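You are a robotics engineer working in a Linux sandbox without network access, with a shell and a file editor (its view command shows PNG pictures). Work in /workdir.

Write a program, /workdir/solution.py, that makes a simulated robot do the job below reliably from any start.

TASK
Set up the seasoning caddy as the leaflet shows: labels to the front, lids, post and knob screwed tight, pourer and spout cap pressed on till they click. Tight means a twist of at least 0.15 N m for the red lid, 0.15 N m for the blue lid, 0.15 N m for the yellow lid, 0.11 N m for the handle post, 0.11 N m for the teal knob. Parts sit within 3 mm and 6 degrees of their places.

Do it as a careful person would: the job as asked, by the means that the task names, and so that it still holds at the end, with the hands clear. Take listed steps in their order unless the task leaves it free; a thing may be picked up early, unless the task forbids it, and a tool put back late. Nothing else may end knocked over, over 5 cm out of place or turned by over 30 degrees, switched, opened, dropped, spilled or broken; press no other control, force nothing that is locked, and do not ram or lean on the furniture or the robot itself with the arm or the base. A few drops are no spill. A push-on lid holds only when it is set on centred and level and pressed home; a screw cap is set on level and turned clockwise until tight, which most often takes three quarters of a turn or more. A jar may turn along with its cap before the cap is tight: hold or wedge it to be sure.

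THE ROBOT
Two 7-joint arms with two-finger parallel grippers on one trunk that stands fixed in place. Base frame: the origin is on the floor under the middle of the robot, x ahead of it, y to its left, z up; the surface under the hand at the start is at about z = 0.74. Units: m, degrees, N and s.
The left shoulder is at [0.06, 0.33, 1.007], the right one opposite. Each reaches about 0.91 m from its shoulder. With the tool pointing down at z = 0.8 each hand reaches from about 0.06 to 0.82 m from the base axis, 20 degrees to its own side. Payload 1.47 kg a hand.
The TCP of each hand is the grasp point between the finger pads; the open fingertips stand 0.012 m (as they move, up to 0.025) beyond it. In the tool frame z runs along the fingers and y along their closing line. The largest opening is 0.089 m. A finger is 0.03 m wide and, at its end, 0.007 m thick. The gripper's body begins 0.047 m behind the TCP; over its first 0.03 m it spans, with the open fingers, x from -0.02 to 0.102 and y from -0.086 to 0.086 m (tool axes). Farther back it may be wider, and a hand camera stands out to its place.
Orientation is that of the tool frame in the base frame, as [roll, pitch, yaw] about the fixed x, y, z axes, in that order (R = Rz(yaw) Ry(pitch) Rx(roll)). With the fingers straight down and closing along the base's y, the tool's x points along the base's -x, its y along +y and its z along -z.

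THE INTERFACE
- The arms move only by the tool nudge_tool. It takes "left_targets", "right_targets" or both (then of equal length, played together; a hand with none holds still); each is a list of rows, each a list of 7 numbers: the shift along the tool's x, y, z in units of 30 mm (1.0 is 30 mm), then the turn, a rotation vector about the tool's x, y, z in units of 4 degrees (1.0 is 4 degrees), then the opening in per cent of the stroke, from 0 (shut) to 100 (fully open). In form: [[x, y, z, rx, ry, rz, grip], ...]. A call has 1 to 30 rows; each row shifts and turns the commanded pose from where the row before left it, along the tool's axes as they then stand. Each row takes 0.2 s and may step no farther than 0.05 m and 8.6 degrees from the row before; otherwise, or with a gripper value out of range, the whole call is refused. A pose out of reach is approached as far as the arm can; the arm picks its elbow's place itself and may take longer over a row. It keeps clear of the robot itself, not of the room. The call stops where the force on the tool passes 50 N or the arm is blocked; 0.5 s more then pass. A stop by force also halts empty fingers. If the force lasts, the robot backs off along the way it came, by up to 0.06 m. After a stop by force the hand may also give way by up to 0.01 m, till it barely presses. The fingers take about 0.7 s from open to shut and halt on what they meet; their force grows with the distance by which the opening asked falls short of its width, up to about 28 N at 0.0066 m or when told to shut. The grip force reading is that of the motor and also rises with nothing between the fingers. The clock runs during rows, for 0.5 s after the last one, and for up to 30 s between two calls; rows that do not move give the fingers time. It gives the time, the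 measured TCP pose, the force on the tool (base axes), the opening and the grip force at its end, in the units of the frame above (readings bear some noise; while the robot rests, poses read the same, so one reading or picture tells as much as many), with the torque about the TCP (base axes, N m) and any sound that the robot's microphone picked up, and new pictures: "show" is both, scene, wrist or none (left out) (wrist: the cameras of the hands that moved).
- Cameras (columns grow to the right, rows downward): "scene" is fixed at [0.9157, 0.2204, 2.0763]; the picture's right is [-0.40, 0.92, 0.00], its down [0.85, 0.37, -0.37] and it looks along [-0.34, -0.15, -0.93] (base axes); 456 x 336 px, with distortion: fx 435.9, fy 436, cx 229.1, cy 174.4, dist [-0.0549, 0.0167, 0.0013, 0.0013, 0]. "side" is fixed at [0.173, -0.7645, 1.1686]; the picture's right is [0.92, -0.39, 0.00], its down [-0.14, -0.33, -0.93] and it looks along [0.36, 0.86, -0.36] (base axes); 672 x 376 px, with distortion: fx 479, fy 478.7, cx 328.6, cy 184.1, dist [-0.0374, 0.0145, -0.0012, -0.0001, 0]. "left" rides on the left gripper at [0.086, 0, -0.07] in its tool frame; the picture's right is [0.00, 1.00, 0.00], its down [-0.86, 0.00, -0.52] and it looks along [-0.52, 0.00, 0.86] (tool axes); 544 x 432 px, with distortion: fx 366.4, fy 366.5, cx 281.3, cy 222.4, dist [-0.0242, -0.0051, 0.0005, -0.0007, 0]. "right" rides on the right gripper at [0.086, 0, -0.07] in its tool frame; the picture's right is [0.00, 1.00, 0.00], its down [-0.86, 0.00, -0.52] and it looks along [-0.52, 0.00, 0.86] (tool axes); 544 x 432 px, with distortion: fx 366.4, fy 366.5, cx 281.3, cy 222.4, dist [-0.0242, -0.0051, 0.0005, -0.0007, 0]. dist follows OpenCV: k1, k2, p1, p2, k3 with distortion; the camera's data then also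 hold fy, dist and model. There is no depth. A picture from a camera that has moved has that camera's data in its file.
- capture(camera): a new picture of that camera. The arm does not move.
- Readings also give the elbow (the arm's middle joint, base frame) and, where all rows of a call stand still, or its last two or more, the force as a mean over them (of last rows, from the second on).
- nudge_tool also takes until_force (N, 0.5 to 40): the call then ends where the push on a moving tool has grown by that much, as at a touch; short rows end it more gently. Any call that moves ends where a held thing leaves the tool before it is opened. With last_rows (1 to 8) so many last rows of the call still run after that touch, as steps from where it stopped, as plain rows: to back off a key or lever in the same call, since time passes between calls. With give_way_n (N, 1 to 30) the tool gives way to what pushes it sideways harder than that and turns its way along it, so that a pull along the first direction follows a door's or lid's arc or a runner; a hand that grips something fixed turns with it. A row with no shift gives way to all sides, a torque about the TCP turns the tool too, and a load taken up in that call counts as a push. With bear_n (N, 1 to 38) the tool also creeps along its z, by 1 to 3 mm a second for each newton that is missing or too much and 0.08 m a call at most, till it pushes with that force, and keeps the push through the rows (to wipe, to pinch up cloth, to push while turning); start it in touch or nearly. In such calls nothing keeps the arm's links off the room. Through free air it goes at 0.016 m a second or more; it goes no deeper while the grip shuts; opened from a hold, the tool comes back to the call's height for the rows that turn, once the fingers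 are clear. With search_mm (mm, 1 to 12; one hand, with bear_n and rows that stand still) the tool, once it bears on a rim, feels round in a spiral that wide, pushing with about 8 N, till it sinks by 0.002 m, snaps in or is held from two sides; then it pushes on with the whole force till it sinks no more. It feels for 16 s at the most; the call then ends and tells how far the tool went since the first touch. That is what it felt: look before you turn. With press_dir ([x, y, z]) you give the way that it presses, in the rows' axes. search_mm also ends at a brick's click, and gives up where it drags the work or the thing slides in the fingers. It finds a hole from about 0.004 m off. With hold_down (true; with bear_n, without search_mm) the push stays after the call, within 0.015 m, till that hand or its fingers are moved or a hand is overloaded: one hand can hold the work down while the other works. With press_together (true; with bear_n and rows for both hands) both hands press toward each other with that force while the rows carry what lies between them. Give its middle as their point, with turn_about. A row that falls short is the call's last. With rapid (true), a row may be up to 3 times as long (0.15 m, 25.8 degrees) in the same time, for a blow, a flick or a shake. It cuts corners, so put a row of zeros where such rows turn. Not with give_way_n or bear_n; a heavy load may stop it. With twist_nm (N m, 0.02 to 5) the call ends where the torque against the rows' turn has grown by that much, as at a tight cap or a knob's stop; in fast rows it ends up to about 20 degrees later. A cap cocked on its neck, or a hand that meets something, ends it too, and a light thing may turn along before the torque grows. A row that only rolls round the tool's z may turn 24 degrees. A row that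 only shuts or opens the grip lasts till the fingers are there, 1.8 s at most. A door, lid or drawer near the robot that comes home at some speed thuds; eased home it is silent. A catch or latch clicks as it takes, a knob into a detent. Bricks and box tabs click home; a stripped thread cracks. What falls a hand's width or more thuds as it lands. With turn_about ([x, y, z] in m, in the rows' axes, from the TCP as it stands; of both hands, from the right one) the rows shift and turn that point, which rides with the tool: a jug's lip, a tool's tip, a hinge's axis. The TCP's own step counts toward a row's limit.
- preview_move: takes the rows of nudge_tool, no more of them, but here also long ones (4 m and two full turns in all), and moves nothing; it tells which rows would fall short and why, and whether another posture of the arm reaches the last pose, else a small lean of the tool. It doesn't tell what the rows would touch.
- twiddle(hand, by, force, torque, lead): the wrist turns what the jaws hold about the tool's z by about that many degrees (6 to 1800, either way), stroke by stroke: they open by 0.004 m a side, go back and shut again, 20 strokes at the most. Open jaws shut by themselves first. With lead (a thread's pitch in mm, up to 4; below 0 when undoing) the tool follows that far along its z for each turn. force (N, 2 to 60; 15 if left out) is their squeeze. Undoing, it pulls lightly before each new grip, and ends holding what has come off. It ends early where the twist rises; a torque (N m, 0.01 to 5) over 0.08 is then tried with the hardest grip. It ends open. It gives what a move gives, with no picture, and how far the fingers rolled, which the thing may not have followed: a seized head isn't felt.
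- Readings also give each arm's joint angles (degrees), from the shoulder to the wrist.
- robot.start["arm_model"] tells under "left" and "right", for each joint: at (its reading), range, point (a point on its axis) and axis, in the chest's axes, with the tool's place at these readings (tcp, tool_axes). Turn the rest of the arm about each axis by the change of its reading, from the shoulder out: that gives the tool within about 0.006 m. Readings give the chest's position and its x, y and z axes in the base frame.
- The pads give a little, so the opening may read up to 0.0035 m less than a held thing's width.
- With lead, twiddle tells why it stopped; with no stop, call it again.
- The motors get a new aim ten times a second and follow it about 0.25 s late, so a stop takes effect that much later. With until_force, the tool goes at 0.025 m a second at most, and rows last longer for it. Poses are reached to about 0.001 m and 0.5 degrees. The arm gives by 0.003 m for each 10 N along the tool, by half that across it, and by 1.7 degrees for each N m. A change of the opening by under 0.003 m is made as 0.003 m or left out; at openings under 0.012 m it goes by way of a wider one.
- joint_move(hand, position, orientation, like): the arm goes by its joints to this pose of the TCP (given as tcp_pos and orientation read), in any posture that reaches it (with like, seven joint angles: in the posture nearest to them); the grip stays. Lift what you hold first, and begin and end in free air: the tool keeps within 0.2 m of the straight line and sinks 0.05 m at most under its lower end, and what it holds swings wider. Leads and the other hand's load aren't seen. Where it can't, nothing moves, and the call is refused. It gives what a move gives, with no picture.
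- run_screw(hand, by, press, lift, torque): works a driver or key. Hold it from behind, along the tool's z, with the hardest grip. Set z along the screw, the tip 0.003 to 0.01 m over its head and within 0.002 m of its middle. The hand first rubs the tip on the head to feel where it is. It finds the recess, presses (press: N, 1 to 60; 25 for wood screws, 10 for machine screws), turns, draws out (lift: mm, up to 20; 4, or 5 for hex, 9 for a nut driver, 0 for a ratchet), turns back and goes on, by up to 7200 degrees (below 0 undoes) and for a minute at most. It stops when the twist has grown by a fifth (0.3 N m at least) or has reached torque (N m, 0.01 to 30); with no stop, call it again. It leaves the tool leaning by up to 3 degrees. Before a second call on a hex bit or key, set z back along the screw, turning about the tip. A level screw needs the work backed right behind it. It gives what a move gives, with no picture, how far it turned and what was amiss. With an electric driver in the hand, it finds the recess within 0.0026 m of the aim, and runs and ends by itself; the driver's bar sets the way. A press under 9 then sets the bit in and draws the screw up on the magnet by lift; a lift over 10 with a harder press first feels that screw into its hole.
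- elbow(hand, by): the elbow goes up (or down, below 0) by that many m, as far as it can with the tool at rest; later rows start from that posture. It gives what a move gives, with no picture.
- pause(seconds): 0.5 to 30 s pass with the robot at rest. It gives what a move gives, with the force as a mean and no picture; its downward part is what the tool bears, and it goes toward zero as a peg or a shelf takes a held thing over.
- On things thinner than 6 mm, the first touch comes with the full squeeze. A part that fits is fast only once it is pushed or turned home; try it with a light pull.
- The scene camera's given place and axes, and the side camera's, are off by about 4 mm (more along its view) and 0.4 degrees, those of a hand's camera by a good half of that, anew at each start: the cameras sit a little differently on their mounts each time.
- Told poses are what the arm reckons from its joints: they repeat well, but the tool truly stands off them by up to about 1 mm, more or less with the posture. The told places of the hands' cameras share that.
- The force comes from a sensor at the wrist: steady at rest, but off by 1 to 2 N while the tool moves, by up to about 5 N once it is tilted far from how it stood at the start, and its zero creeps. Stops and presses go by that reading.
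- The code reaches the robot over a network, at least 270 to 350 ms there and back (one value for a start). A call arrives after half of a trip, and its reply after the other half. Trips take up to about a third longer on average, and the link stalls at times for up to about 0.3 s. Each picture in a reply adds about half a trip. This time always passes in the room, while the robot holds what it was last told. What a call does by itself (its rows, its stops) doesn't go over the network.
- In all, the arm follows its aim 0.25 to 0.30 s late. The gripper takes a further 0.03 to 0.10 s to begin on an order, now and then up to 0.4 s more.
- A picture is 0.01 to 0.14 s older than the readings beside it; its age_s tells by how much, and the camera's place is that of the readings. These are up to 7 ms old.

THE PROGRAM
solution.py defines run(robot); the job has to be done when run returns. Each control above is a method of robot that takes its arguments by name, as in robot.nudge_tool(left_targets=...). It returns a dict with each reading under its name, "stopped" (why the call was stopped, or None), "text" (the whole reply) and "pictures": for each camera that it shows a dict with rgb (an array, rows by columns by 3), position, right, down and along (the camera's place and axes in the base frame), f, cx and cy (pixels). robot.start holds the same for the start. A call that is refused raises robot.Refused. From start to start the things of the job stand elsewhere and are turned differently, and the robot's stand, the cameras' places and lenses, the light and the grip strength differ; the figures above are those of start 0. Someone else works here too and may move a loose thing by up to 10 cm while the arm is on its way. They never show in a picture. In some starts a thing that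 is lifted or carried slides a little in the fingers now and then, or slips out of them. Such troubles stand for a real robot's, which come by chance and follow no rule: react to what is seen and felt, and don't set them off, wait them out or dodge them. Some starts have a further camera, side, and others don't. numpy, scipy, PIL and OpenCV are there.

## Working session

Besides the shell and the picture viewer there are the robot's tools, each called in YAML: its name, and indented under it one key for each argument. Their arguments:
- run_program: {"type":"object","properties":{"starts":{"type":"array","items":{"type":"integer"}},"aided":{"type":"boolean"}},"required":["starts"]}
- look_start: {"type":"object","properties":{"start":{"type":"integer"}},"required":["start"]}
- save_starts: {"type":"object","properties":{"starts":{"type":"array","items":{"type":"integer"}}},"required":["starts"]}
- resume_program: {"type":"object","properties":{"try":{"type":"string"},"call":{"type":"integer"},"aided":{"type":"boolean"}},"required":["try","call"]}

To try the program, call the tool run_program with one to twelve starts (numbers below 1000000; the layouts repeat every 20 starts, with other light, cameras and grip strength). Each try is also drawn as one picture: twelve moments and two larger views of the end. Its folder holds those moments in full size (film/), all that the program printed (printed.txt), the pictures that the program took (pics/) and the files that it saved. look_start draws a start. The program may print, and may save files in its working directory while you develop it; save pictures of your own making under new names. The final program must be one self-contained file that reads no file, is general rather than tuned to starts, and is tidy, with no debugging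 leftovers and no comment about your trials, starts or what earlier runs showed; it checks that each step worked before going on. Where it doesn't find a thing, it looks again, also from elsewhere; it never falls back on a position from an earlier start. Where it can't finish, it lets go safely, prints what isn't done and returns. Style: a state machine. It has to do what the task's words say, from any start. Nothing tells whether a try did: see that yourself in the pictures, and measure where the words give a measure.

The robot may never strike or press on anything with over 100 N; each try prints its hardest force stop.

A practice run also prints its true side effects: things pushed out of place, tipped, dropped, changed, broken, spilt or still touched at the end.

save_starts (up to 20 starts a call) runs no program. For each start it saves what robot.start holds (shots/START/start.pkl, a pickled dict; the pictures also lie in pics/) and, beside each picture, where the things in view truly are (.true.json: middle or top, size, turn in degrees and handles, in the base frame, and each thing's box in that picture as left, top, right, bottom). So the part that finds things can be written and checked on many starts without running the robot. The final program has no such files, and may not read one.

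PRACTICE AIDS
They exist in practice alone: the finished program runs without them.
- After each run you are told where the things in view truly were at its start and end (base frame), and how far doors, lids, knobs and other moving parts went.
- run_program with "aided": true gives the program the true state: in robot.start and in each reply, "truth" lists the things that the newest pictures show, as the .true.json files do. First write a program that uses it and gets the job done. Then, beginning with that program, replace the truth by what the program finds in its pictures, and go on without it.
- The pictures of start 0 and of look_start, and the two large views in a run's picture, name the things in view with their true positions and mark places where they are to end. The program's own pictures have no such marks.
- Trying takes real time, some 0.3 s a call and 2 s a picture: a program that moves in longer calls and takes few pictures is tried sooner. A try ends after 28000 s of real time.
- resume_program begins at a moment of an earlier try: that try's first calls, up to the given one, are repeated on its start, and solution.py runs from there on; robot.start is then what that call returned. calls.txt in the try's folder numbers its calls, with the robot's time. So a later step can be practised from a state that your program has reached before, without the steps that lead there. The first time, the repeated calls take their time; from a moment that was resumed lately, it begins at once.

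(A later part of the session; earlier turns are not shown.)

```bash
cd /workdir; cmp solution.py /tmp/sol_036.py && echo same; cat dev/p6_plan.py
```

```text
same


HOMES = {"left": pose([0.3, 0.3, 1.08], pointing_down(0)), "right": pose([0.27, -0.45, 1.08], pointing_down(0))}
GRASP_PITCHES = (0, 10, -10, 20, -20, 30, -30, 45, -45, 60, -60, 90, -90, 120, -120)
WIDE, PLAY = 0.0888, 0.009
# Where the hands meet, and the way back along its fingers by which a hand waits for that.
MEETING, WAITING = (0.45, -0.03, 1.03), pose([0, 0, -0.1])

Stance = collections.namedtuple("Stance", "cost tool rise q")
Meeting = collections.namedtuple("Meeting", "cost offer grasp")
Transfer = collections.namedtuple("Transfer", "cost hand opening pick goal")


def other_hand(hand):
    return HANDS[1 - HANDS.index(hand)]


def fingertips(opening):
    """How far the fingertips stand beyond the TCP."""
    return gripper(opening).high[2]


def grasps(grip):
    """The tool poses, in a thing's frame, that hold it with a grip, each with a cost, the cheapest first."""
    found, depth = [], abs(grip.depth)
    for pitch, aside in itertools.product(GRASP_PITCHES, (0, 0.011, -0.011)):
        lean = math.radians(abs(pitch))
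        past = max(depth * math.cos(lean) - 0.01 * math.sin(lean), min(depth, 0.0045))
        pad = pose([-aside, 0, past - fingertips(grip.width)])
        cost = 0.7 * bool(pitch) + abs(pitch) / 12 + 200 * abs(aside)
        found.append((cost, pose(grip.height * UP, pointing_down(0, pitch + 180 * (grip.depth < 0))) @ pad))
    return sorted(found, key=lambda grasp: grasp[0])


def level_jawed(tools):
    return [tool for tool in tools if abs(tool[2, 1]) < 0.2]


def between(start, end, step, degrees=8.0):
    """Poses along the straight way from one to another, the last included."""
    shift, twist = end[:3, 3] - start[:3, 3], rotvec(end[:3, :3] @ start[:3, :3].T)
    count = max(1, math.ceil(np.linalg.norm(shift) / step), math.ceil(np.degrees(np.linalg.norm(twist)) / degrees))
    return [twisted(start, np.r_[shift, twist] * (i + 1) / count) for i in range(count)]


class Planner:
    """Finds grasps, postures and ways that keep an arm clear of all that the scene holds."""

    def __init__(self, body, scene):
        self.body, self.arms, self.scene = body, body.arms, scene
        # Hands and tool poses that the robot has failed to reach.
        self.barred = []

    def arm_gaps(self, hand, q):
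        """For each posture, how near the arm's links come to the wall, the relief, the things or the other arm."""
        other, radii = other_hand(hand), Arm.BALLS[:, 4]
        balls = self.arms[hand].balls(q)
        gaps = np.minimum(self.scene.wall - balls[..., 1], self.scene.relief_gap(balls))
        if (balls[..., 2] - radii).min() < TABLE + 0.22:
            gaps = np.min([gaps, balls[..., 2] - TABLE] + [
                thing.shape.distance(inward(thing.pose, balls)) for thing in self.scene.things], axis=0)
        idle = self.arms[other].balls(self.body.homes[other][None])[0]
        apart = (np.linalg.norm(balls[:, :, None] - idle, axis=-1) - radii - 0.03).min(axis=2)
        return (np.minimum(gaps, apart) - radii).min(axis=1)

    def hand_gap(self, hand, tool, opening, others, within):
        shape = gripper(opening)
        points = outward(tool, shape.wire)
        pillar = min(np.linalg.norm((points - arm.shoulder)[:, :2], axis=1).min() - (0.085 if name == hand else 0.13)
                     for name, arm in self.arms.items())
        idle = np.linalg.norm(inward(HOMES[other_hand(hand)], points) - [0.02, 0, -0.1], axis=1).min() - 0.17
        table = 3 * (points[:, 2].min() - TABLE)
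        return self.scene.gap(shape, tool, others, min(within, pillar, idle, table))

    def glides(self, hand, q, corners):
        """The postures in which the arm follows straight ways through these tool poses, or None if it can't."""
        arm = self.arms[hand]
        poses = [T for ends in zip([arm.tool_at(q)] + corners, corners) for T in between(*ends, 0.02)]
        way = arm.follow(q, poses)
        if way is None or arm.room(way).min() < min(4, arm.room(q).min() - 0.5):
            return None
        gaps, bent = self.arm_gaps(hand, np.vstack([q, way])), way[:, 3].min() > min(34, q[3] - 0.5)
        return way if bent and gaps.min() > min(0.008, gaps[0] - 0.002) else None

    def stance(self, hand, tool, opening, others, rises=(0.0,)):
        """The best way for an arm to take this tool pose and to hover over it by one of the rises, or None."""
        arm = self.arms[hand]
        across = -tool[1, 3] * np.sign(arm.shoulder[1])
        flattest = 0.1 if tool[2, 3] > TABLE + 0.25 else -0.4
        if tool[2, 2] > flattest or across > 0.4 or np.linalg.norm(tool[:3, 3] - arm.shoulder) > 0.9:
            return None
        q, lean = arm.postures(tool[:3, 3], tool[:3, :3])
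        gap = self.hand_gap(hand, tool, opening, others, 0.015) if len(q) else 0
        if gap < 0.0025:
            return None
        gaps = self.arm_gaps(hand, q)
        costs = ((lean / 40) ** 2 + np.sum(np.maximum(1 - arm.room(q) / 25, 0) ** 2, axis=1) * 3
                 + np.maximum(1 - gaps / 0.06, 0) ** 2 * 4 + np.maximum(60 - q[:, 3], 0) / 15
                 + np.maximum(q[:, 3] - 173, 0)
                 + np.clip(1 - q[:, 5] / 25, 0, 1.5) * 3 + (np.abs(q[:, [0, 2, 4]]) / 200).sum(axis=1)
                 + (1 - gap / 0.015) ** 2 * 3 + 8 * max(across, 0) + 1e3 * (gaps < 0.01)
                 + 8 * sum(name == hand and np.abs(T - tool).max() < 0.15 for name, T in self.barred))
        best = costs.argmin()
        for number, rise in enumerate(rises if costs[best] < 1e3 else ()):
            way = self.glides(hand, q[best], [raised(tool, rise)])
            if way is not None and all(self.hand_gap(hand, T, opening, others, 0.003) > 0.002
                                       for T in between(tool, raised(tool, rise), 0.03)):
                return Stance(costs[best] + number, tool, rise, way[-1])
        return None

    def stances(self, hand, tools, opening, others, rises=(0.0,)):
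        """Those of the tool poses that an arm can take, the best first."""
        now = self.body.joints(hand)
        found = filter(None, (self.stance(hand, tool, opening, others, rises) for tool in tools))
        return sorted(found, key=lambda stance: stance.cost + np.abs(stance.q - now).max() / 600)

    def is_clear(self, hand, way, opening, load, margin, swung):
        """Whether the hand and its load keep a margin through these postures. Swung ones also count the wall."""
        others = self.scene.without(load and load[0])
        for q in way:
            tool = self.arms[hand].tool_at(q)
            if self.hand_gap(hand, tool, opening, others, margin) < margin:
                return False
            if load and self.scene.gap(load[0].shape, tool @ load[1], others, margin, swung) < margin:
                return False
        return True

    def escapes(self, hand, q, level, opening, load):
        """Straight ways from a posture up to a level: their cost, their corners and the posture at the end."""
        tool = self.arms[hand].tool_at(q)
        rise = max(level - tool[2, 3], 0)
        back = unit(([0.42, 0.3 * self.arms[hand].shoulder[1], 0] - tool[:3, 3]) * [1, 1, 0])
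        found = []
        for cost, upright, away in ((0, 1, 0), (1, 1, 0.12), (2, 0.4, 0.12), (3, 0, 0.12)):
            for aside, margin in ((0, 0.002), (60, 0.005), (-60, 0.005))[:3 if away else 1]:
                corners = [raised(tool, upright * rise), pose(rise * UP + away * turn(UP, aside) @ back) @ tool]
                way = self.glides(hand, q, corners)
                if way is not None and (not away or self.is_clear(hand, way[1:], opening, load, margin, False)):
                    found.append((cost + abs(aside) / 30, corners, way[-1]))
                    break
        return found

    def swing(self, hand, start, end, opening, load):
        """The postures at which to halt on a move by the joints, or None if that move isn't clear."""
        way = np.linspace(start, end, 2 + int(np.max(np.abs(end - start) / [2, 2, 2, 2, 4, 4, 8])))
        gaps = self.arm_gaps(hand, way)
        order = np.argsort(np.arange(len(way)) * 0.618 % 1)
        if gaps.min() < min(0.02, gaps[[0, -1]].min() - 0.003) or not self.is_clear(
                hand, way[order], opening, load, 0.02, True):
            return None
        points, halts, first = self.arms[hand].forward(way)[0], [], 0
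        for last in range(2, len(way)):
            part = points[first:last + 1]
            if np.linalg.norm(part - np.linspace(part[0], part[-1], len(part)), axis=1).max() > 0.1 or (
                    part[:, 2].min() < part[[0, -1], 2].min() - 0.025):
                first = last - 1
                halts.append(way[first])
        return halts + [end]

    def route(self, hand, start, end, opening, load=None):
        """A way between two postures: corners to rise through, postures to swing through, corners to sink through.

        A load is the thing held, with its pose in the tool's frame; it is carried low."""
        heights = self.arms[hand].forward(np.array([start, end]))[0][:, 2]
        lowest = min(heights.max() if load else np.inf, TABLE + 0.23)
        for level in lowest + np.array([0, 0.025, 0.05, 0.08, 0.12, 0.17, 0.24, -0.03, -0.06]):
            pairs = itertools.product(*(self.escapes(hand, q, level, opening, load) for q in (start, end)))
            for (_, up, first), (_, down, last) in sorted(pairs, key=lambda pair: pair[0][0] + pair[1][0]):
                halts = self.swing(hand, first, last, opening, load)
                if halts:
                    return up, halts, [down[0], self.arms[hand].tool_at(end)]
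        return None

    def way_out(self, hand, opening):
        """The tool pose, a short straight way off, at which a hemmed-in arm has the most room, or None."""
        q, tool, found = self.body.joints(hand), self.body.tool(hand), []
        least = self.hand_gap(hand, tool, opening, self.scene.without(), 0.005) - 0.002
        for way in unit([way for way in itertools.product((-1, 0, 1), repeat=3) if any(way)]):
            poses = between(tool, pose(tool[:3, 3] + 0.08 * way, tool[:3, :3]), 0.01)
            postures = self.glides(hand, q, poses[-1:])
            gaps = [self.hand_gap(hand, T, opening, self.scene.without(), 0.1) for T in poses]
            if postures is not None and min(gaps) > least:
                found.append((gaps[-1] + min(0.1, self.arm_gaps(hand, postures[-1:])[0]), poses[-1]))
        return max(found, key=lambda entry: entry[0], default=(0, None))[1]

    def lookouts(self, hands, target, eyes):
        """Hands and stances, the best first, whose camera sees a point from one of these places."""
        found = []
        for hand, eye in itertools.product(hands, eyes):
            tools = [aimed(eye, target, yaw) for yaw in range(0, 360, 45)]
            found += [(stance.cost + 4 * (1 + stance.tool[2, 2]) + self.body.is_home(hand), hand, stance)
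                      for stance in self.stances(hand, tools, WIDE, self.scene.without())]
        return [entry[1:] for entry in sorted(found, key=lambda entry: entry[0])]

    def picks(self, hand, thing, grasp, turns):
        """The openings and stances, the best first, in which a hand can take a thing with this grasp."""
        top = outward(thing.pose, thing.shape.wire)[:, 2].max()
        tools = level_jawed(thing.pose @ standing([0, 0, 0], yaw) @ grasp for yaw in turns)
        for play in (2 * PLAY, PLAY) if tools else ():
            opening = thing.grip.width + play
            over = top - outward(tools[0], gripper(opening).wire)[:, 2].min()
            stances = self.stances(hand, tools, opening, self.scene.without(thing), (over + 0.03, over + 0.012))
            if stances:
                return [(opening, stance._replace(cost=stance.cost + 1.5 * (play == PLAY))) for stance in stances]
        return []

    def places(self, hand, thing, hold, goal, sunk):
        """The stances, the best first, that set a held thing at its goal, into which it sinks that far.

        If need be, the spoon goes in leaning a little, or the wrong way round, to be taken anew from there."""
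        ways = [[standing([0, 0, 0], yaw) for yaw in ((0,) if thing.kind in PERIODS else thing.grip.turns)]]
        if thing.kind == "spoon" and sunk:
            ways += [[pose(R=turn([1, 0, 0], 2.5))], [standing([0, 0, 0], yaw) for yaw in range(30, 360, 30)]]
        stances = []
        for turns in ways:
            tools = level_jawed(goal @ turned @ np.linalg.inv(hold) for turned in turns)
            stances = stances or [stance._replace(cost=stance.cost + 3 * (turns is not ways[0])) for stance in
                                  self.stances(hand, tools, thing.grip.width + PLAY, self.scene.without(thing),
                                               (sunk + 0.03, sunk + 0.018, sunk + 0.008))]
        blind = [self.scene.hides(outward(raised(stance.tool, stance.rise), CAMERA_PLACE), goal[:3, 3] + (
            sunk + 0.02) * UP, 0.0, thing) for stance in stances]
        return sorted((stance._replace(cost=stance.cost + 4 * is_blind) for stance, is_blind in zip(stances, blind)),
                      key=lambda stance: stance.cost // 0.5)

    def transfer(self, thing, goal, sunk, coaxial):
        """The best way to take a thing and set it at its goal in one go, or None."""
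        best = None
        groups = [[yaw] for yaw in thing.grip.turns] if thing.kind in PERIODS else [thing.grip.turns]
        for (cost, grasp), hand, turns in itertools.product(grasps(thing.grip)[:1 if coaxial else None], HANDS, groups):
            if best and best.cost < cost + 1:
                break
            for opening, pick in self.picks(hand, thing, grasp, turns)[:1]:
                hold = np.linalg.solve(pick.tool, thing.pose)
                for place in self.places(hand, thing, hold, goal, sunk)[:1]:
                    total = cost + pick.cost + place.cost
                    if (best is None or total < best.cost) and self.route(
                            hand, pick.q, place.q, thing.grip.width, (thing, hold)):
                        best = Transfer(total, hand, opening, pick, goal)
        return best

    def free_spots(self, thing):
        """Places on the table with much room round them, near its middle, the best first."""
        scene, points = self.scene, Scene.VOXELS[::2, ::2, 1].reshape(-1, 3)
        room = np.min([scene.relief_gap(points), points[:, 0] - scene.front, scene.wall - points[:, 1] - 0.05] + [
            other.shape.distance(inward(other.pose, points)) for other in scene.without(thing)], axis=0)
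        costs = np.linalg.norm((points[:, :2] - [0.42, 0]) * [1.5, 1], axis=1) - 5 * np.minimum(room, 0.08)
        costs[room < 0.045] = 1
        spots = []
        while len(spots) < 6 and costs.min() < 0.5:
            spots.append(points[costs.argmin()] * [1, 1, 0])
            costs[np.linalg.norm(points[:, :2] - spots[-1][:2], axis=1) < 0.07] = 1
        return spots

    def rests(self, thing, yaw):
        """Poses on free spots in which a thing may be set down: upright or, if it lies now, lying."""
        kind, spots = thing.kind, self.free_spots(thing)
        upright = [(0, by) for by in ((0, 45, 90, 135) if kind in PERIODS else (0,)) if kind != "spoon"]
        lying = [(90, by) for by in range(0, 360, 45) if (kind == "spoon" or thing.lies) and 90 in LEANS[kind]]
        for ways in (upright, lying):
            for spot, (lean, by) in itertools.product(spots, ways):
                T = standing(spot, yaw + by) @ resting(kind, lean)
                if self.scene.gap(thing.shape, T, self.scene.without(thing), 0.01) == 0.01:
                    yield T

    def relay(self, thing, goal, sunk, coaxial):
        """A way to set a thing down on a free spot from which it can go to its goal in one go, or None."""
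        stood = thing.pose
        for there in self.rests(thing, yaw_of(goal)):
            found = self.transfer(thing, there, 0.0, False)
            thing.pose = there
            onward = found and self.transfer(thing, goal, sunk, coaxial)
            thing.pose = stood
            if onward:
                return found
        return None

    def outreach(self, hand, tool, opening, load):
        """The cost of going straight from home to a tool pose, at the last along the fingers; inf if it can't be."""
        way = self.glides(hand, self.body.homes[hand], [tool @ WAITING, tool])
        if way is None or not self.is_clear(hand, way[::2], opening, load, 0.02, True):
            return np.inf
        return (np.sum(np.maximum(1 - self.arms[hand].room(way).min(axis=0) / 25, 0) ** 2) * 3
                + max(1 - self.arm_gaps(hand, way).min() / 0.06, 0) ** 2 * 4 + np.ptp(way, axis=0).sum() / 400)

    def meeting(self, giver, thing, hold):
        """The best way for the other hand to take a held thing from its top, high over the table, or None."""
        taker, grip = other_hand(giver), GRIPS[thing.kind]
        toward = np.sign(self.arms[giver].shoulder[1])
        for lift in (0, 0.004, 0.008):
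            options = [standing(lift * UP, yaw) @ grasps(grip)[0][1] for yaw in grip.turns]
            options = [grasp for grasp in options if all(gripper(thing.grip.width + play).gap(
                pose(), gripper(grip.width + play), hold @ grasp, 0.003) > 0.0025 for play in (0, PLAY))]
            found = []
            for pitch, roll in itertools.product((90, 70, 45), range(0, 360, 90)) if options else ():
                take = pose(MEETING, turn([1, 0, 0], 180.0 + toward * pitch) @ turn(UP, roll))
                cost = self.outreach(taker, take, grip.width + PLAY, None)
                for grasp in options if cost < np.inf else ():
                    offer = take @ np.linalg.inv(hold @ grasp)
                    if toward * offer[1, 2] < -0.4 and offer[2, 2] < 0.1:
                        found.append(Meeting(cost + self.outreach(giver, offer, thing.grip.width, (thing, hold)),
                                             offer, grasp))
            best = min(found, key=lambda meeting: meeting.cost, default=None)
            if best and best.cost < np.inf:
                return best
        return None

    def exchange(self, thing):
        """A way to take a thing, as it rests, so that it can be handed over, or None."""
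        def flatness(option):
            return option[0] / 100 + min((thing.pose @ standing([0, 0, 0], yaw) @ option[1])[2, 2] for yaw in turns)

        turns = thing.grip.turns
        for _, grasp in sorted(grasps(thing.grip), key=flatness):
            picks = [(hand, *pick) for hand in HANDS for pick in self.picks(hand, thing, grasp, turns)[:1]]
            for hand, opening, pick in sorted(picks, key=lambda option: option[2].cost):
                hold = np.linalg.solve(pick.tool, thing.pose)
                meeting = self.meeting(hand, thing, hold)
                if meeting and self.route(hand, pick.q, self.body.homes[hand], thing.grip.width, (thing, hold)):
                    return Transfer(pick.cost + meeting.cost, hand, opening, pick, None)
        return None
```

```bash
cd /workdir; cat dev/p7_body.py; tail -32 runs/036_start214/calls.txt | cut -c1-220
```

```text
class Trouble(Exception):
    """A move didn't go as it should."""


class Refusal(Trouble):
    """The robot would not make a move."""


class Shortfall(Trouble):
    """A hand didn't get as far as it was told to."""


def expect_no_stop(stopped):
    if stopped:
        raise (Trouble if "left the tool" in stopped else Shortfall)(stopped)


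class Body:
    """The robot's two arms: their latest readings, and the simple things that they do."""

    def __init__(self, robot):
        self.robot, self.state = robot, robot.start
        self.arms = {hand: Arm(robot.start, hand) for hand in HANDS}
        self.grips = {hand: 100 * min(1.0, self.opening(hand) / WIDE) for hand in HANDS}
        self.cameras = {hand: Camera(robot.start["pictures"][hand], self.tool(hand)) for hand in HANDS}
        self.homes = {hand: self.home_joints(hand) for hand in HANDS}
        self.heard = ""

    def home_joints(self, hand):
        q, lean = self.arms[hand].postures(HOMES[hand][:3, 3], HOMES[hand][:3, :3])
        return q[np.argmin(np.abs(lean) + np.abs(q[:, [0, 2, 4]]).sum(axis=1) / 10)]

    def tool(self, hand):
        R = Rotation.from_euler("xyz", self.state[f"{hand}_orientation"], degrees=True).as_matrix()
        return pose(self.state[f"{hand}_tcp_pos"], R)

    def joints(self, hand):
        return np.array(self.state[f"{hand}_joint angles"], float)

    def is_home(self, hand):
        return np.abs(self.tool(hand) - HOMES[hand]).max() < 0.03

    def opening(self, hand):
        return self.state[f"{hand}_opening"]

    def force(self, hand):
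        return np.array(self.state[f"{hand}_ft_force"])

    def twist(self, hand):
        return self.state[f"{hand}_moment"][2]

    def call(self, control, **arguments):
        """Gives why the call was stopped, or an empty text."""
        try:
            self.state = getattr(self.robot, control)(**arguments)
        except self.robot.Refused as refusal:
            raise Refusal(f"{control} was refused: {refusal}") from refusal
        self.heard += "".join(line for line in self.state["text"].splitlines() if line.startswith("heard"))
        return self.state["stopped"] or ""

    def nudge(self, hand, moves, **options):
        """Plays rows of shifts (m) and turns (radians) along the tool's axes. Gives why they were stopped."""
        rows = [[*(move[:3] / 0.03).tolist(), *(np.degrees(move[3:]) / 4).tolist(), self.grips[hand]] for move in moves]
        for first in range(0, len(rows), 30):
            stopped = self.call("nudge_tool", **{f"{hand}_targets": rows[first:first + 30]}, **options)
            if stopped:
                return stopped
        return ""

    def hold_still(self, hand, rows, **options):
        return self.nudge(hand, np.zeros((rows, 6)), **options)

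    def follow(self, hand, poses, **options):
        steps = [np.linalg.solve(a, b) for a, b in zip([self.tool(hand)] + poses, poses)]
        return self.nudge(hand, [np.r_[T[:3, 3], rotvec(T[:3, :3])] for T in steps], **options)

    def glide(self, hand, corners, step=0.02):
        """Goes straight through these tool poses, halting briefly at each, and makes up for a miss at the end."""
        for _ in range(3):
            poses, last = [], self.tool(hand)
            for corner in corners:
                if np.abs(corner - last).max() > 2e-4:
                    poses, last = poses + between(last, corner, step) + [corner], corner
            stopped, corners = self.follow(hand, poses), corners[-1:]
            miss = np.linalg.norm((self.tool(hand) - last)[:3, 3])
            if stopped or miss < 0.0012:
                break
        expect_no_stop(stopped)
        if miss > 0.005:
            raise Shortfall("the hand fell short of its aim")

    def swing(self, hand, q):
        """Goes to a posture by the joints, and tells whether the robot found a way."""
        tool = self.arms[hand].tool_at(q)
        angles = Rotation.from_matrix(tool[:3, :3]).as_euler("xyz", degrees=True)
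        try:
            stopped = self.call("joint_move", hand=hand, position=tool[:3, 3].tolist(), orientation=angles.tolist(),
                                like=q.tolist())
        except Refusal:
            return False
        expect_no_stop(stopped)
        return True

    def lower(self, hand, depth, gently_from=0.0, force=4.0):
        """Goes straight down by `depth`, slowly from some depth on, and tells whether a touch ended it."""
        start = self.tool(hand)
        slow, end = raised(start, -np.clip(gently_from, 0, depth)), raised(start, -depth)
        stopped = self.follow(hand, between(start, slow, 0.005) + between(slow, end, 0.002), until_force=force)
        if stopped and "as much as was asked" not in stopped:
            raise Trouble(stopped)
        return bool(stopped)

    def ease_in(self, hand, depth):
        """Bears down lightly, giving way to the sides, for as long as the hand sinks, by `depth` at most."""
        floor = self.tool(hand)[2, 3] - depth + 0.0015
        for _ in range(3):
            before = self.tool(hand)
            if before[2, 3] > floor:
                self.hold_still(hand, 5, bear_n=7, give_way_n=2, press_dir=(-before[2, :3]).tolist())
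            if (before - self.tool(hand))[2, 3] < 0.001:
                break

    def feel_round(self, hand):
        """Feels in a spiral for the way down into a seat."""
        self.hold_still(hand, 3, bear_n=10, search_mm=5, press_dir=(-self.tool(hand)[2, :3]).tolist())

    def twiddle(self, hand, degrees, pitch):
        """Turns what is between the fingers by strokes. Gives whether a rising twist ended it, and how far it went."""
        stopped = self.call("twiddle", hand=hand, by=degrees, force=28, torque=0.25, lead=math.copysign(pitch, degrees))
        self.grips[hand] = 100 * min(1.0, self.opening(hand) / WIDE)
        return "twist" in stopped, abs(self.state["fingers rolled"])

    def set_opening(self, hand, opening):
        grip = 100 * min(1.0, opening / WIDE)
        if abs(grip - self.grips[hand]) > 0.5 or abs(opening - self.opening(hand)) > 0.003:
            self.grips[hand] = grip
            self.hold_still(hand, 1)

    def look(self, hand):
        self.hold_still(hand, 1, show="wrist")
        return View(self.state["pictures"][hand], self.tool(hand), self.opening(hand), self.cameras[hand])


class Pilot:
    """Takes one arm at a time, with what its hand holds, along the planner's ways."""

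    # Where each camera looks on a tour of the table: x, y, and the hand's yaw and pitch.
    TOURS = {"right": ((0.35, -0.18, 0, 8), (0.62, -0.18, 0, 20), (0.48, -0.22, 90, 15), (0.48, -0.05, -80, 5),
                       (0.26, -0.4, 0, 0)),
             "left": ((0.48, 0.1, -80, 15), (0.5, 0.4, -90, -5), (0.62, 0.27, 0, 20), (0.35, 0.25, 0, 8),
                      (0.45, 0.24, 20, -8), (0.48, 0.33, 80, 25))}

    def __init__(self, body, planner):
        self.body, self.planner = body, planner
        self.loads = dict.fromkeys(HANDS)

    def free_hands(self):
        return [hand for hand in HANDS if not self.loads[hand]]

    def rise(self, hand, by):
        """Goes straight up by that much, or by as much of it as the arm can."""
        for share in (1, 0.7, 0.45, 0.2):
            top = raised(self.body.tool(hand), share * by)
            if self.planner.glides(hand, self.body.joints(hand), [top]) is not None:
                with contextlib.suppress(Shortfall):
                    self.body.glide(hand, [top])
                return

    def set_out(self, hand, q, opening=None):
        """Goes to the top of the way to a posture. Gives the corners down from there, or None if there is no way."""
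        body, load = self.body, self.loads[hand]
        home, width = body.homes[hand], opening or body.opening(hand)
        route = self.planner.route(hand, body.joints(hand), q, width, load)
        if not route and q is not home and not body.is_home(hand):
            onward = self.planner.route(hand, home, q, width, load) and self.travel(hand, home)
            route = onward and self.planner.route(hand, body.joints(hand), q, width, load)
        if not route:
            return None
        if q is not home:
            self.park(other_hand(hand))
        up, halts, down = route
        body.glide(hand, up)
        if opening:
            body.set_opening(hand, opening)
        return down if all(body.swing(hand, halt) or self.creep(hand, halt) for halt in halts) else None

    def creep(self, hand, q):
        """Goes to a posture in short stretches, by the joints or else along the tool's way. Tells if it got there."""
        body, start = self.body, self.body.joints(hand)
        for halt in np.linspace(start, q, 3 + int(np.abs(q - start).max() / 40))[1:]:
            if not body.swing(hand, halt):
                tool = body.arms[hand].tool_at(halt)
                if self.planner.glides(hand, body.joints(hand), [tool]) is None:
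                    return False
                body.glide(hand, [tool])
        return True

    def travel(self, hand, q, opening=None):
        """Goes to a posture, and tells whether there was a way."""
        try:
            down = self.set_out(hand, q, opening)
            if down:
                self.body.glide(hand, down)
        except Shortfall:
            self.planner.barred.append((hand, self.body.arms[hand].tool_at(q)))
            down = None
        if self.loads[hand]:
            thing, hold = self.loads[hand]
            thing.pose = self.body.tool(hand) @ hold
        return bool(down)

    def park(self, hand):
        """Takes an arm home, if need be after getting it out of a tight place."""
        for _ in range(4):
            if self.body.is_home(hand) or self.travel(hand, self.body.homes[hand]):
                return
            tool = self.planner.way_out(hand, self.body.opening(hand))
            if tool is not None:
                self.body.follow(hand, between(self.body.tool(hand), tool, 0.01))
        raise Trouble(f"the {hand} arm has no clear way back")

    def peek(self, target, eyes):
        """A list with a view of a point from one of these places, empty if no camera gets there."""
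        for hand, stance in self.planner.lookouts(self.free_hands(), target, eyes)[:4]:
            if self.travel(hand, stance.q, WIDE):
                return [self.body.look(hand)]
        return []

    def overlook(self, point):
        """Views of the table round a point, from three sides."""
        target = point * [1, 1, 0] + TABLE * UP
        return [view for yaw in (180, 300, 60) for view in self.peek(
            target, [target + 0.35 * unit(UP + 0.3 * heading(yaw + by)) for by in (0, -45, 45)])]

    def tour(self, hand, shift=(0, 0)):
        """Views of a hand's side of the table."""
        views = []
        for x, y, yaw, pitch in self.TOURS[hand]:
            R = pointing_down(yaw, pitch)
            tool = pose([x + shift[0], y + shift[1], TABLE] - R @ (0.42 * unit([-0.364, 0, 1]) + CAMERA_PLACE), R)
            stance = self.planner.stance(hand, tool, WIDE, self.planner.scene.without())
            if stance and self.travel(hand, stance.q, WIDE):
                views.append(self.body.look(hand))
        return views
109 237.5 s nudge_tool
110 239.5 s nudge_tool
111 240.7 s nudge_tool
112 243.6 s nudge_tool
113 244.7 s nudge_tool
114 276.5 s nudge_tool
115 278.5 s nudge_tool
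116 310.3 s nudge_tool
117 311.8 s nudge_tool
118 343.5 s nudge_tool
119 345.1 s nudge_tool
120 376.8 s nudge_tool
121 378.3 s nudge_tool
122 410.0 s nudge_tool
123 411.6 s nudge_tool
124 443.4 s nudge_tool
125 445.0 s nudge_tool
126 476.7 s nudge_tool
127 478.3 s nudge_tool
128 510.0 s nudge_tool
129 511.6 s nudge_tool
130 543.3 s nudge_tool
131 544.9 s nudge_tool
132 576.6 s nudge_tool
133 578.2 s nudge_tool
134 615.1 s nudge_tool
135 622.1 s nudge_tool
136 629.0 s nudge_tool
137 636.1 s nudge_tool
138 643.0 s nudge_tool
139 647.4 s nudge_tool
140 648.8 s nudge_tool
```

View /workdir/runs/036_start214/film.png

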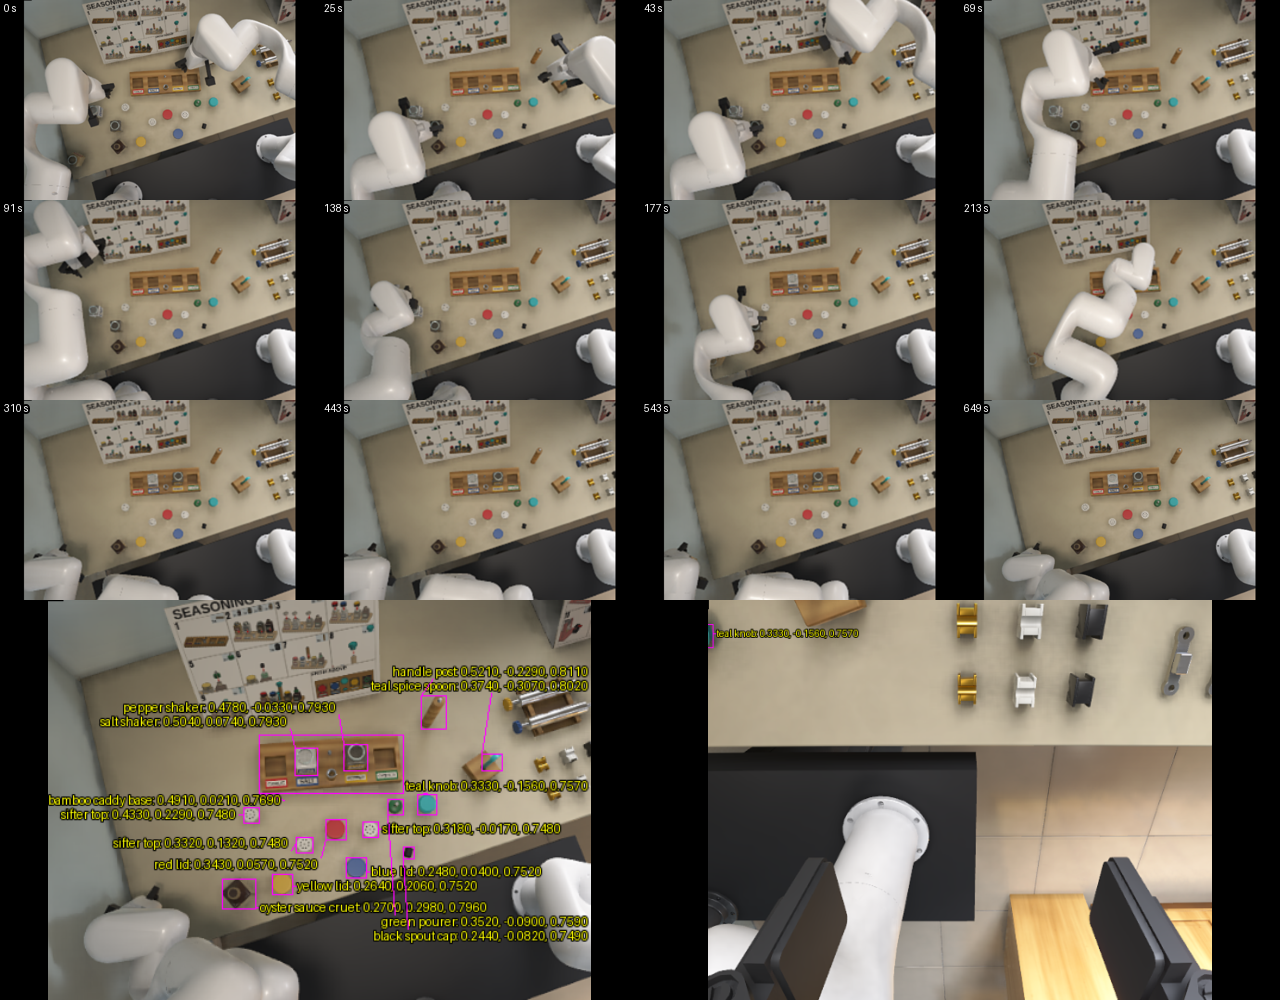

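View /workdir/runs/036_start212/film.png

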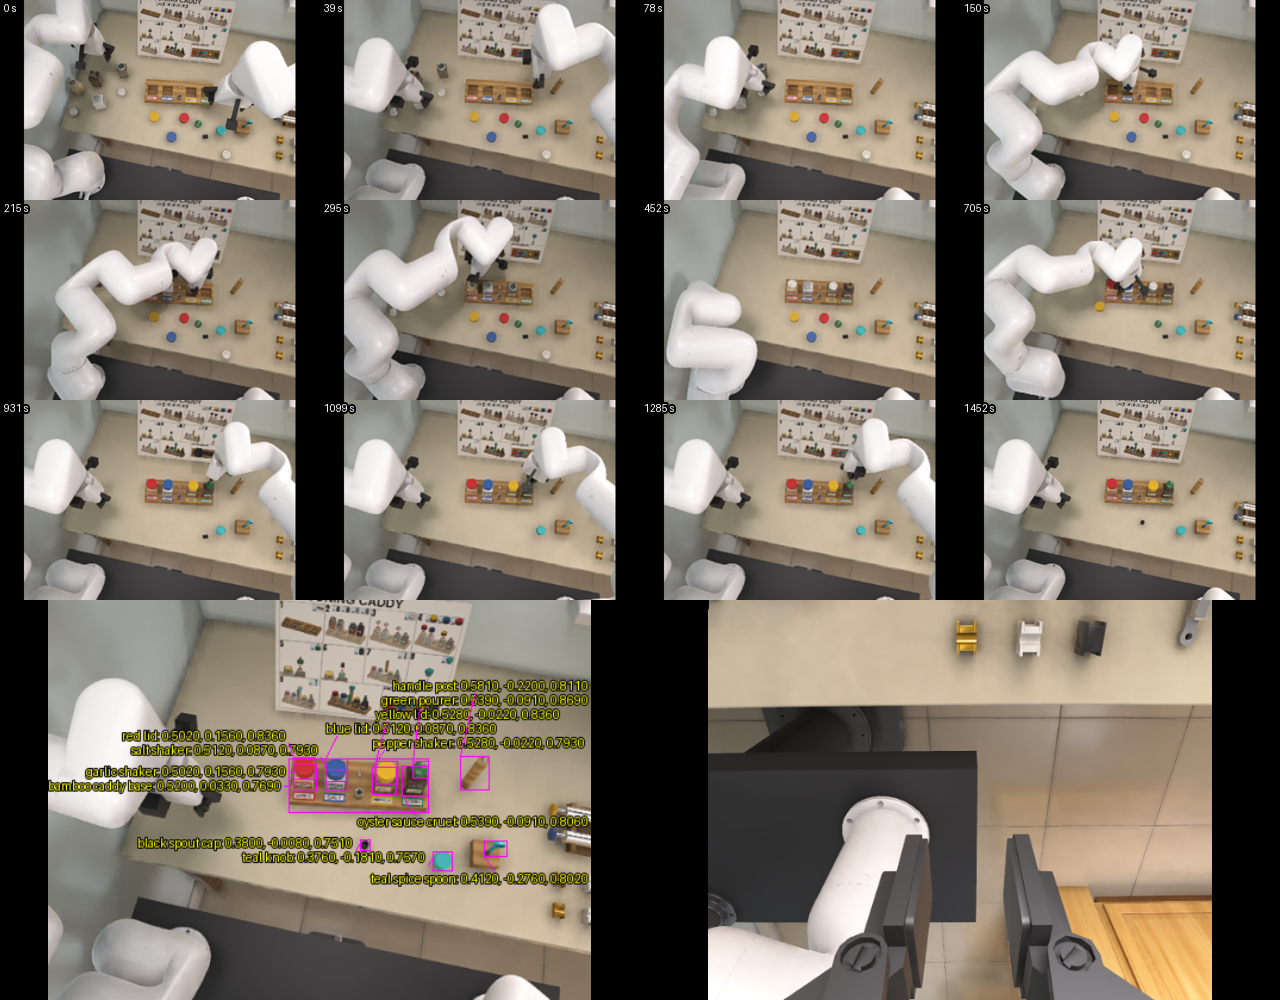

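```bash
cd /workdir; ls runs/036_start212/pics/*.png | xargs -n1 basename | tail -70 | tr '\n' ' '; echo; awk '$1>=380' runs/036_start212/calls.txt | grep -v nudge_tool | tr '\n' ';'
```

```text
329_left.png 331_left.png 335_left.png 337_left.png 342_left.png 369_left.png 374_left.png 378_left.png 380_left.png 384_left.png 386_left.png 390_left.png 426_right.png 428_right.png 432_right.png 434_right.png 438_right.png 446_right.png 448_right.png 462_right.png 466_right.png 470_right.png 472_right.png 477_right.png 479_right.png 488_right.png 492_right.png 496_right.png 500_right.png 505_right.png 509_right.png 511_right.png 515_right.png 517_right.png 521_right.png 525_right.png 529_right.png 536_right.png 540_right.png 543_right.png 550_right.png 555_right.png 561_right.png 565_right.png 569_right.png 571_right.png 576_right.png 578_right.png 583_right.png 588_right.png 591_right.png 599_right.png 603_right.png 606_right.png 614_right.png 618_right.png 623_right.png 627_right.png 631_right.png 633_right.png 637_right.png 640_right.png 646_right.png 650_right.png 653_right.png 660_right.png 664_right.png 667_right.png 675_right.png 679_right.png 
388 906.5 s joint_move;397 923.5 s joint_move;411 950.4 s joint_move;415 960.6 s joint_move;420 972.5 s joint_move;431 993.3 s joint_move;436 1001.6 s joint_move;440 1010.1 s joint_move;444 1016.0 s joint_move;448 1024.4 s joint_move;452 1037.7 s joint_move;457 1052.1 s joint_move;468 1072.5 s joint_move;482 1109.5 s joint_move;496 1147.2 s joint_move;505 1165.1 s joint_move;510 1178.8 s joint_move;515 1189.1 s joint_move;527 1211.5 s joint_move;543 1251.7 s joint_move;557 1289.9 s joint_move;566 1309.7 s joint_move;570 1322.1 s joint_move;575 1332.6 s joint_move;587 1355.0 s joint_move;602 1393.7 s joint_move;616 1432.0 s joint_move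;624 1449.3 s joint_move;625 1450.4 s joint_move;
```

```bash
cd /workdir; python3 - <<'E'
import cv2,numpy as np
fs=[462,466,472,477,479,500,505,511,515,517,521,525]
ims=[]
for f in fs:
    im=cv2.imread(f'runs/036_start212/pics/{f}_right.png');cv2.putText(im,str(f),(5,25),0,.9,(0,0,255),2);ims.append(im)
m=np.vstack([np.hstack(ims[i:i+4]) for i in (0,4,8)])
cv2.imwrite('pics/m.png',cv2.resize(m,None,fx=.8,fy=.8,interpolation=cv2.INTER_AREA))
E
```

```text
(no output)
```

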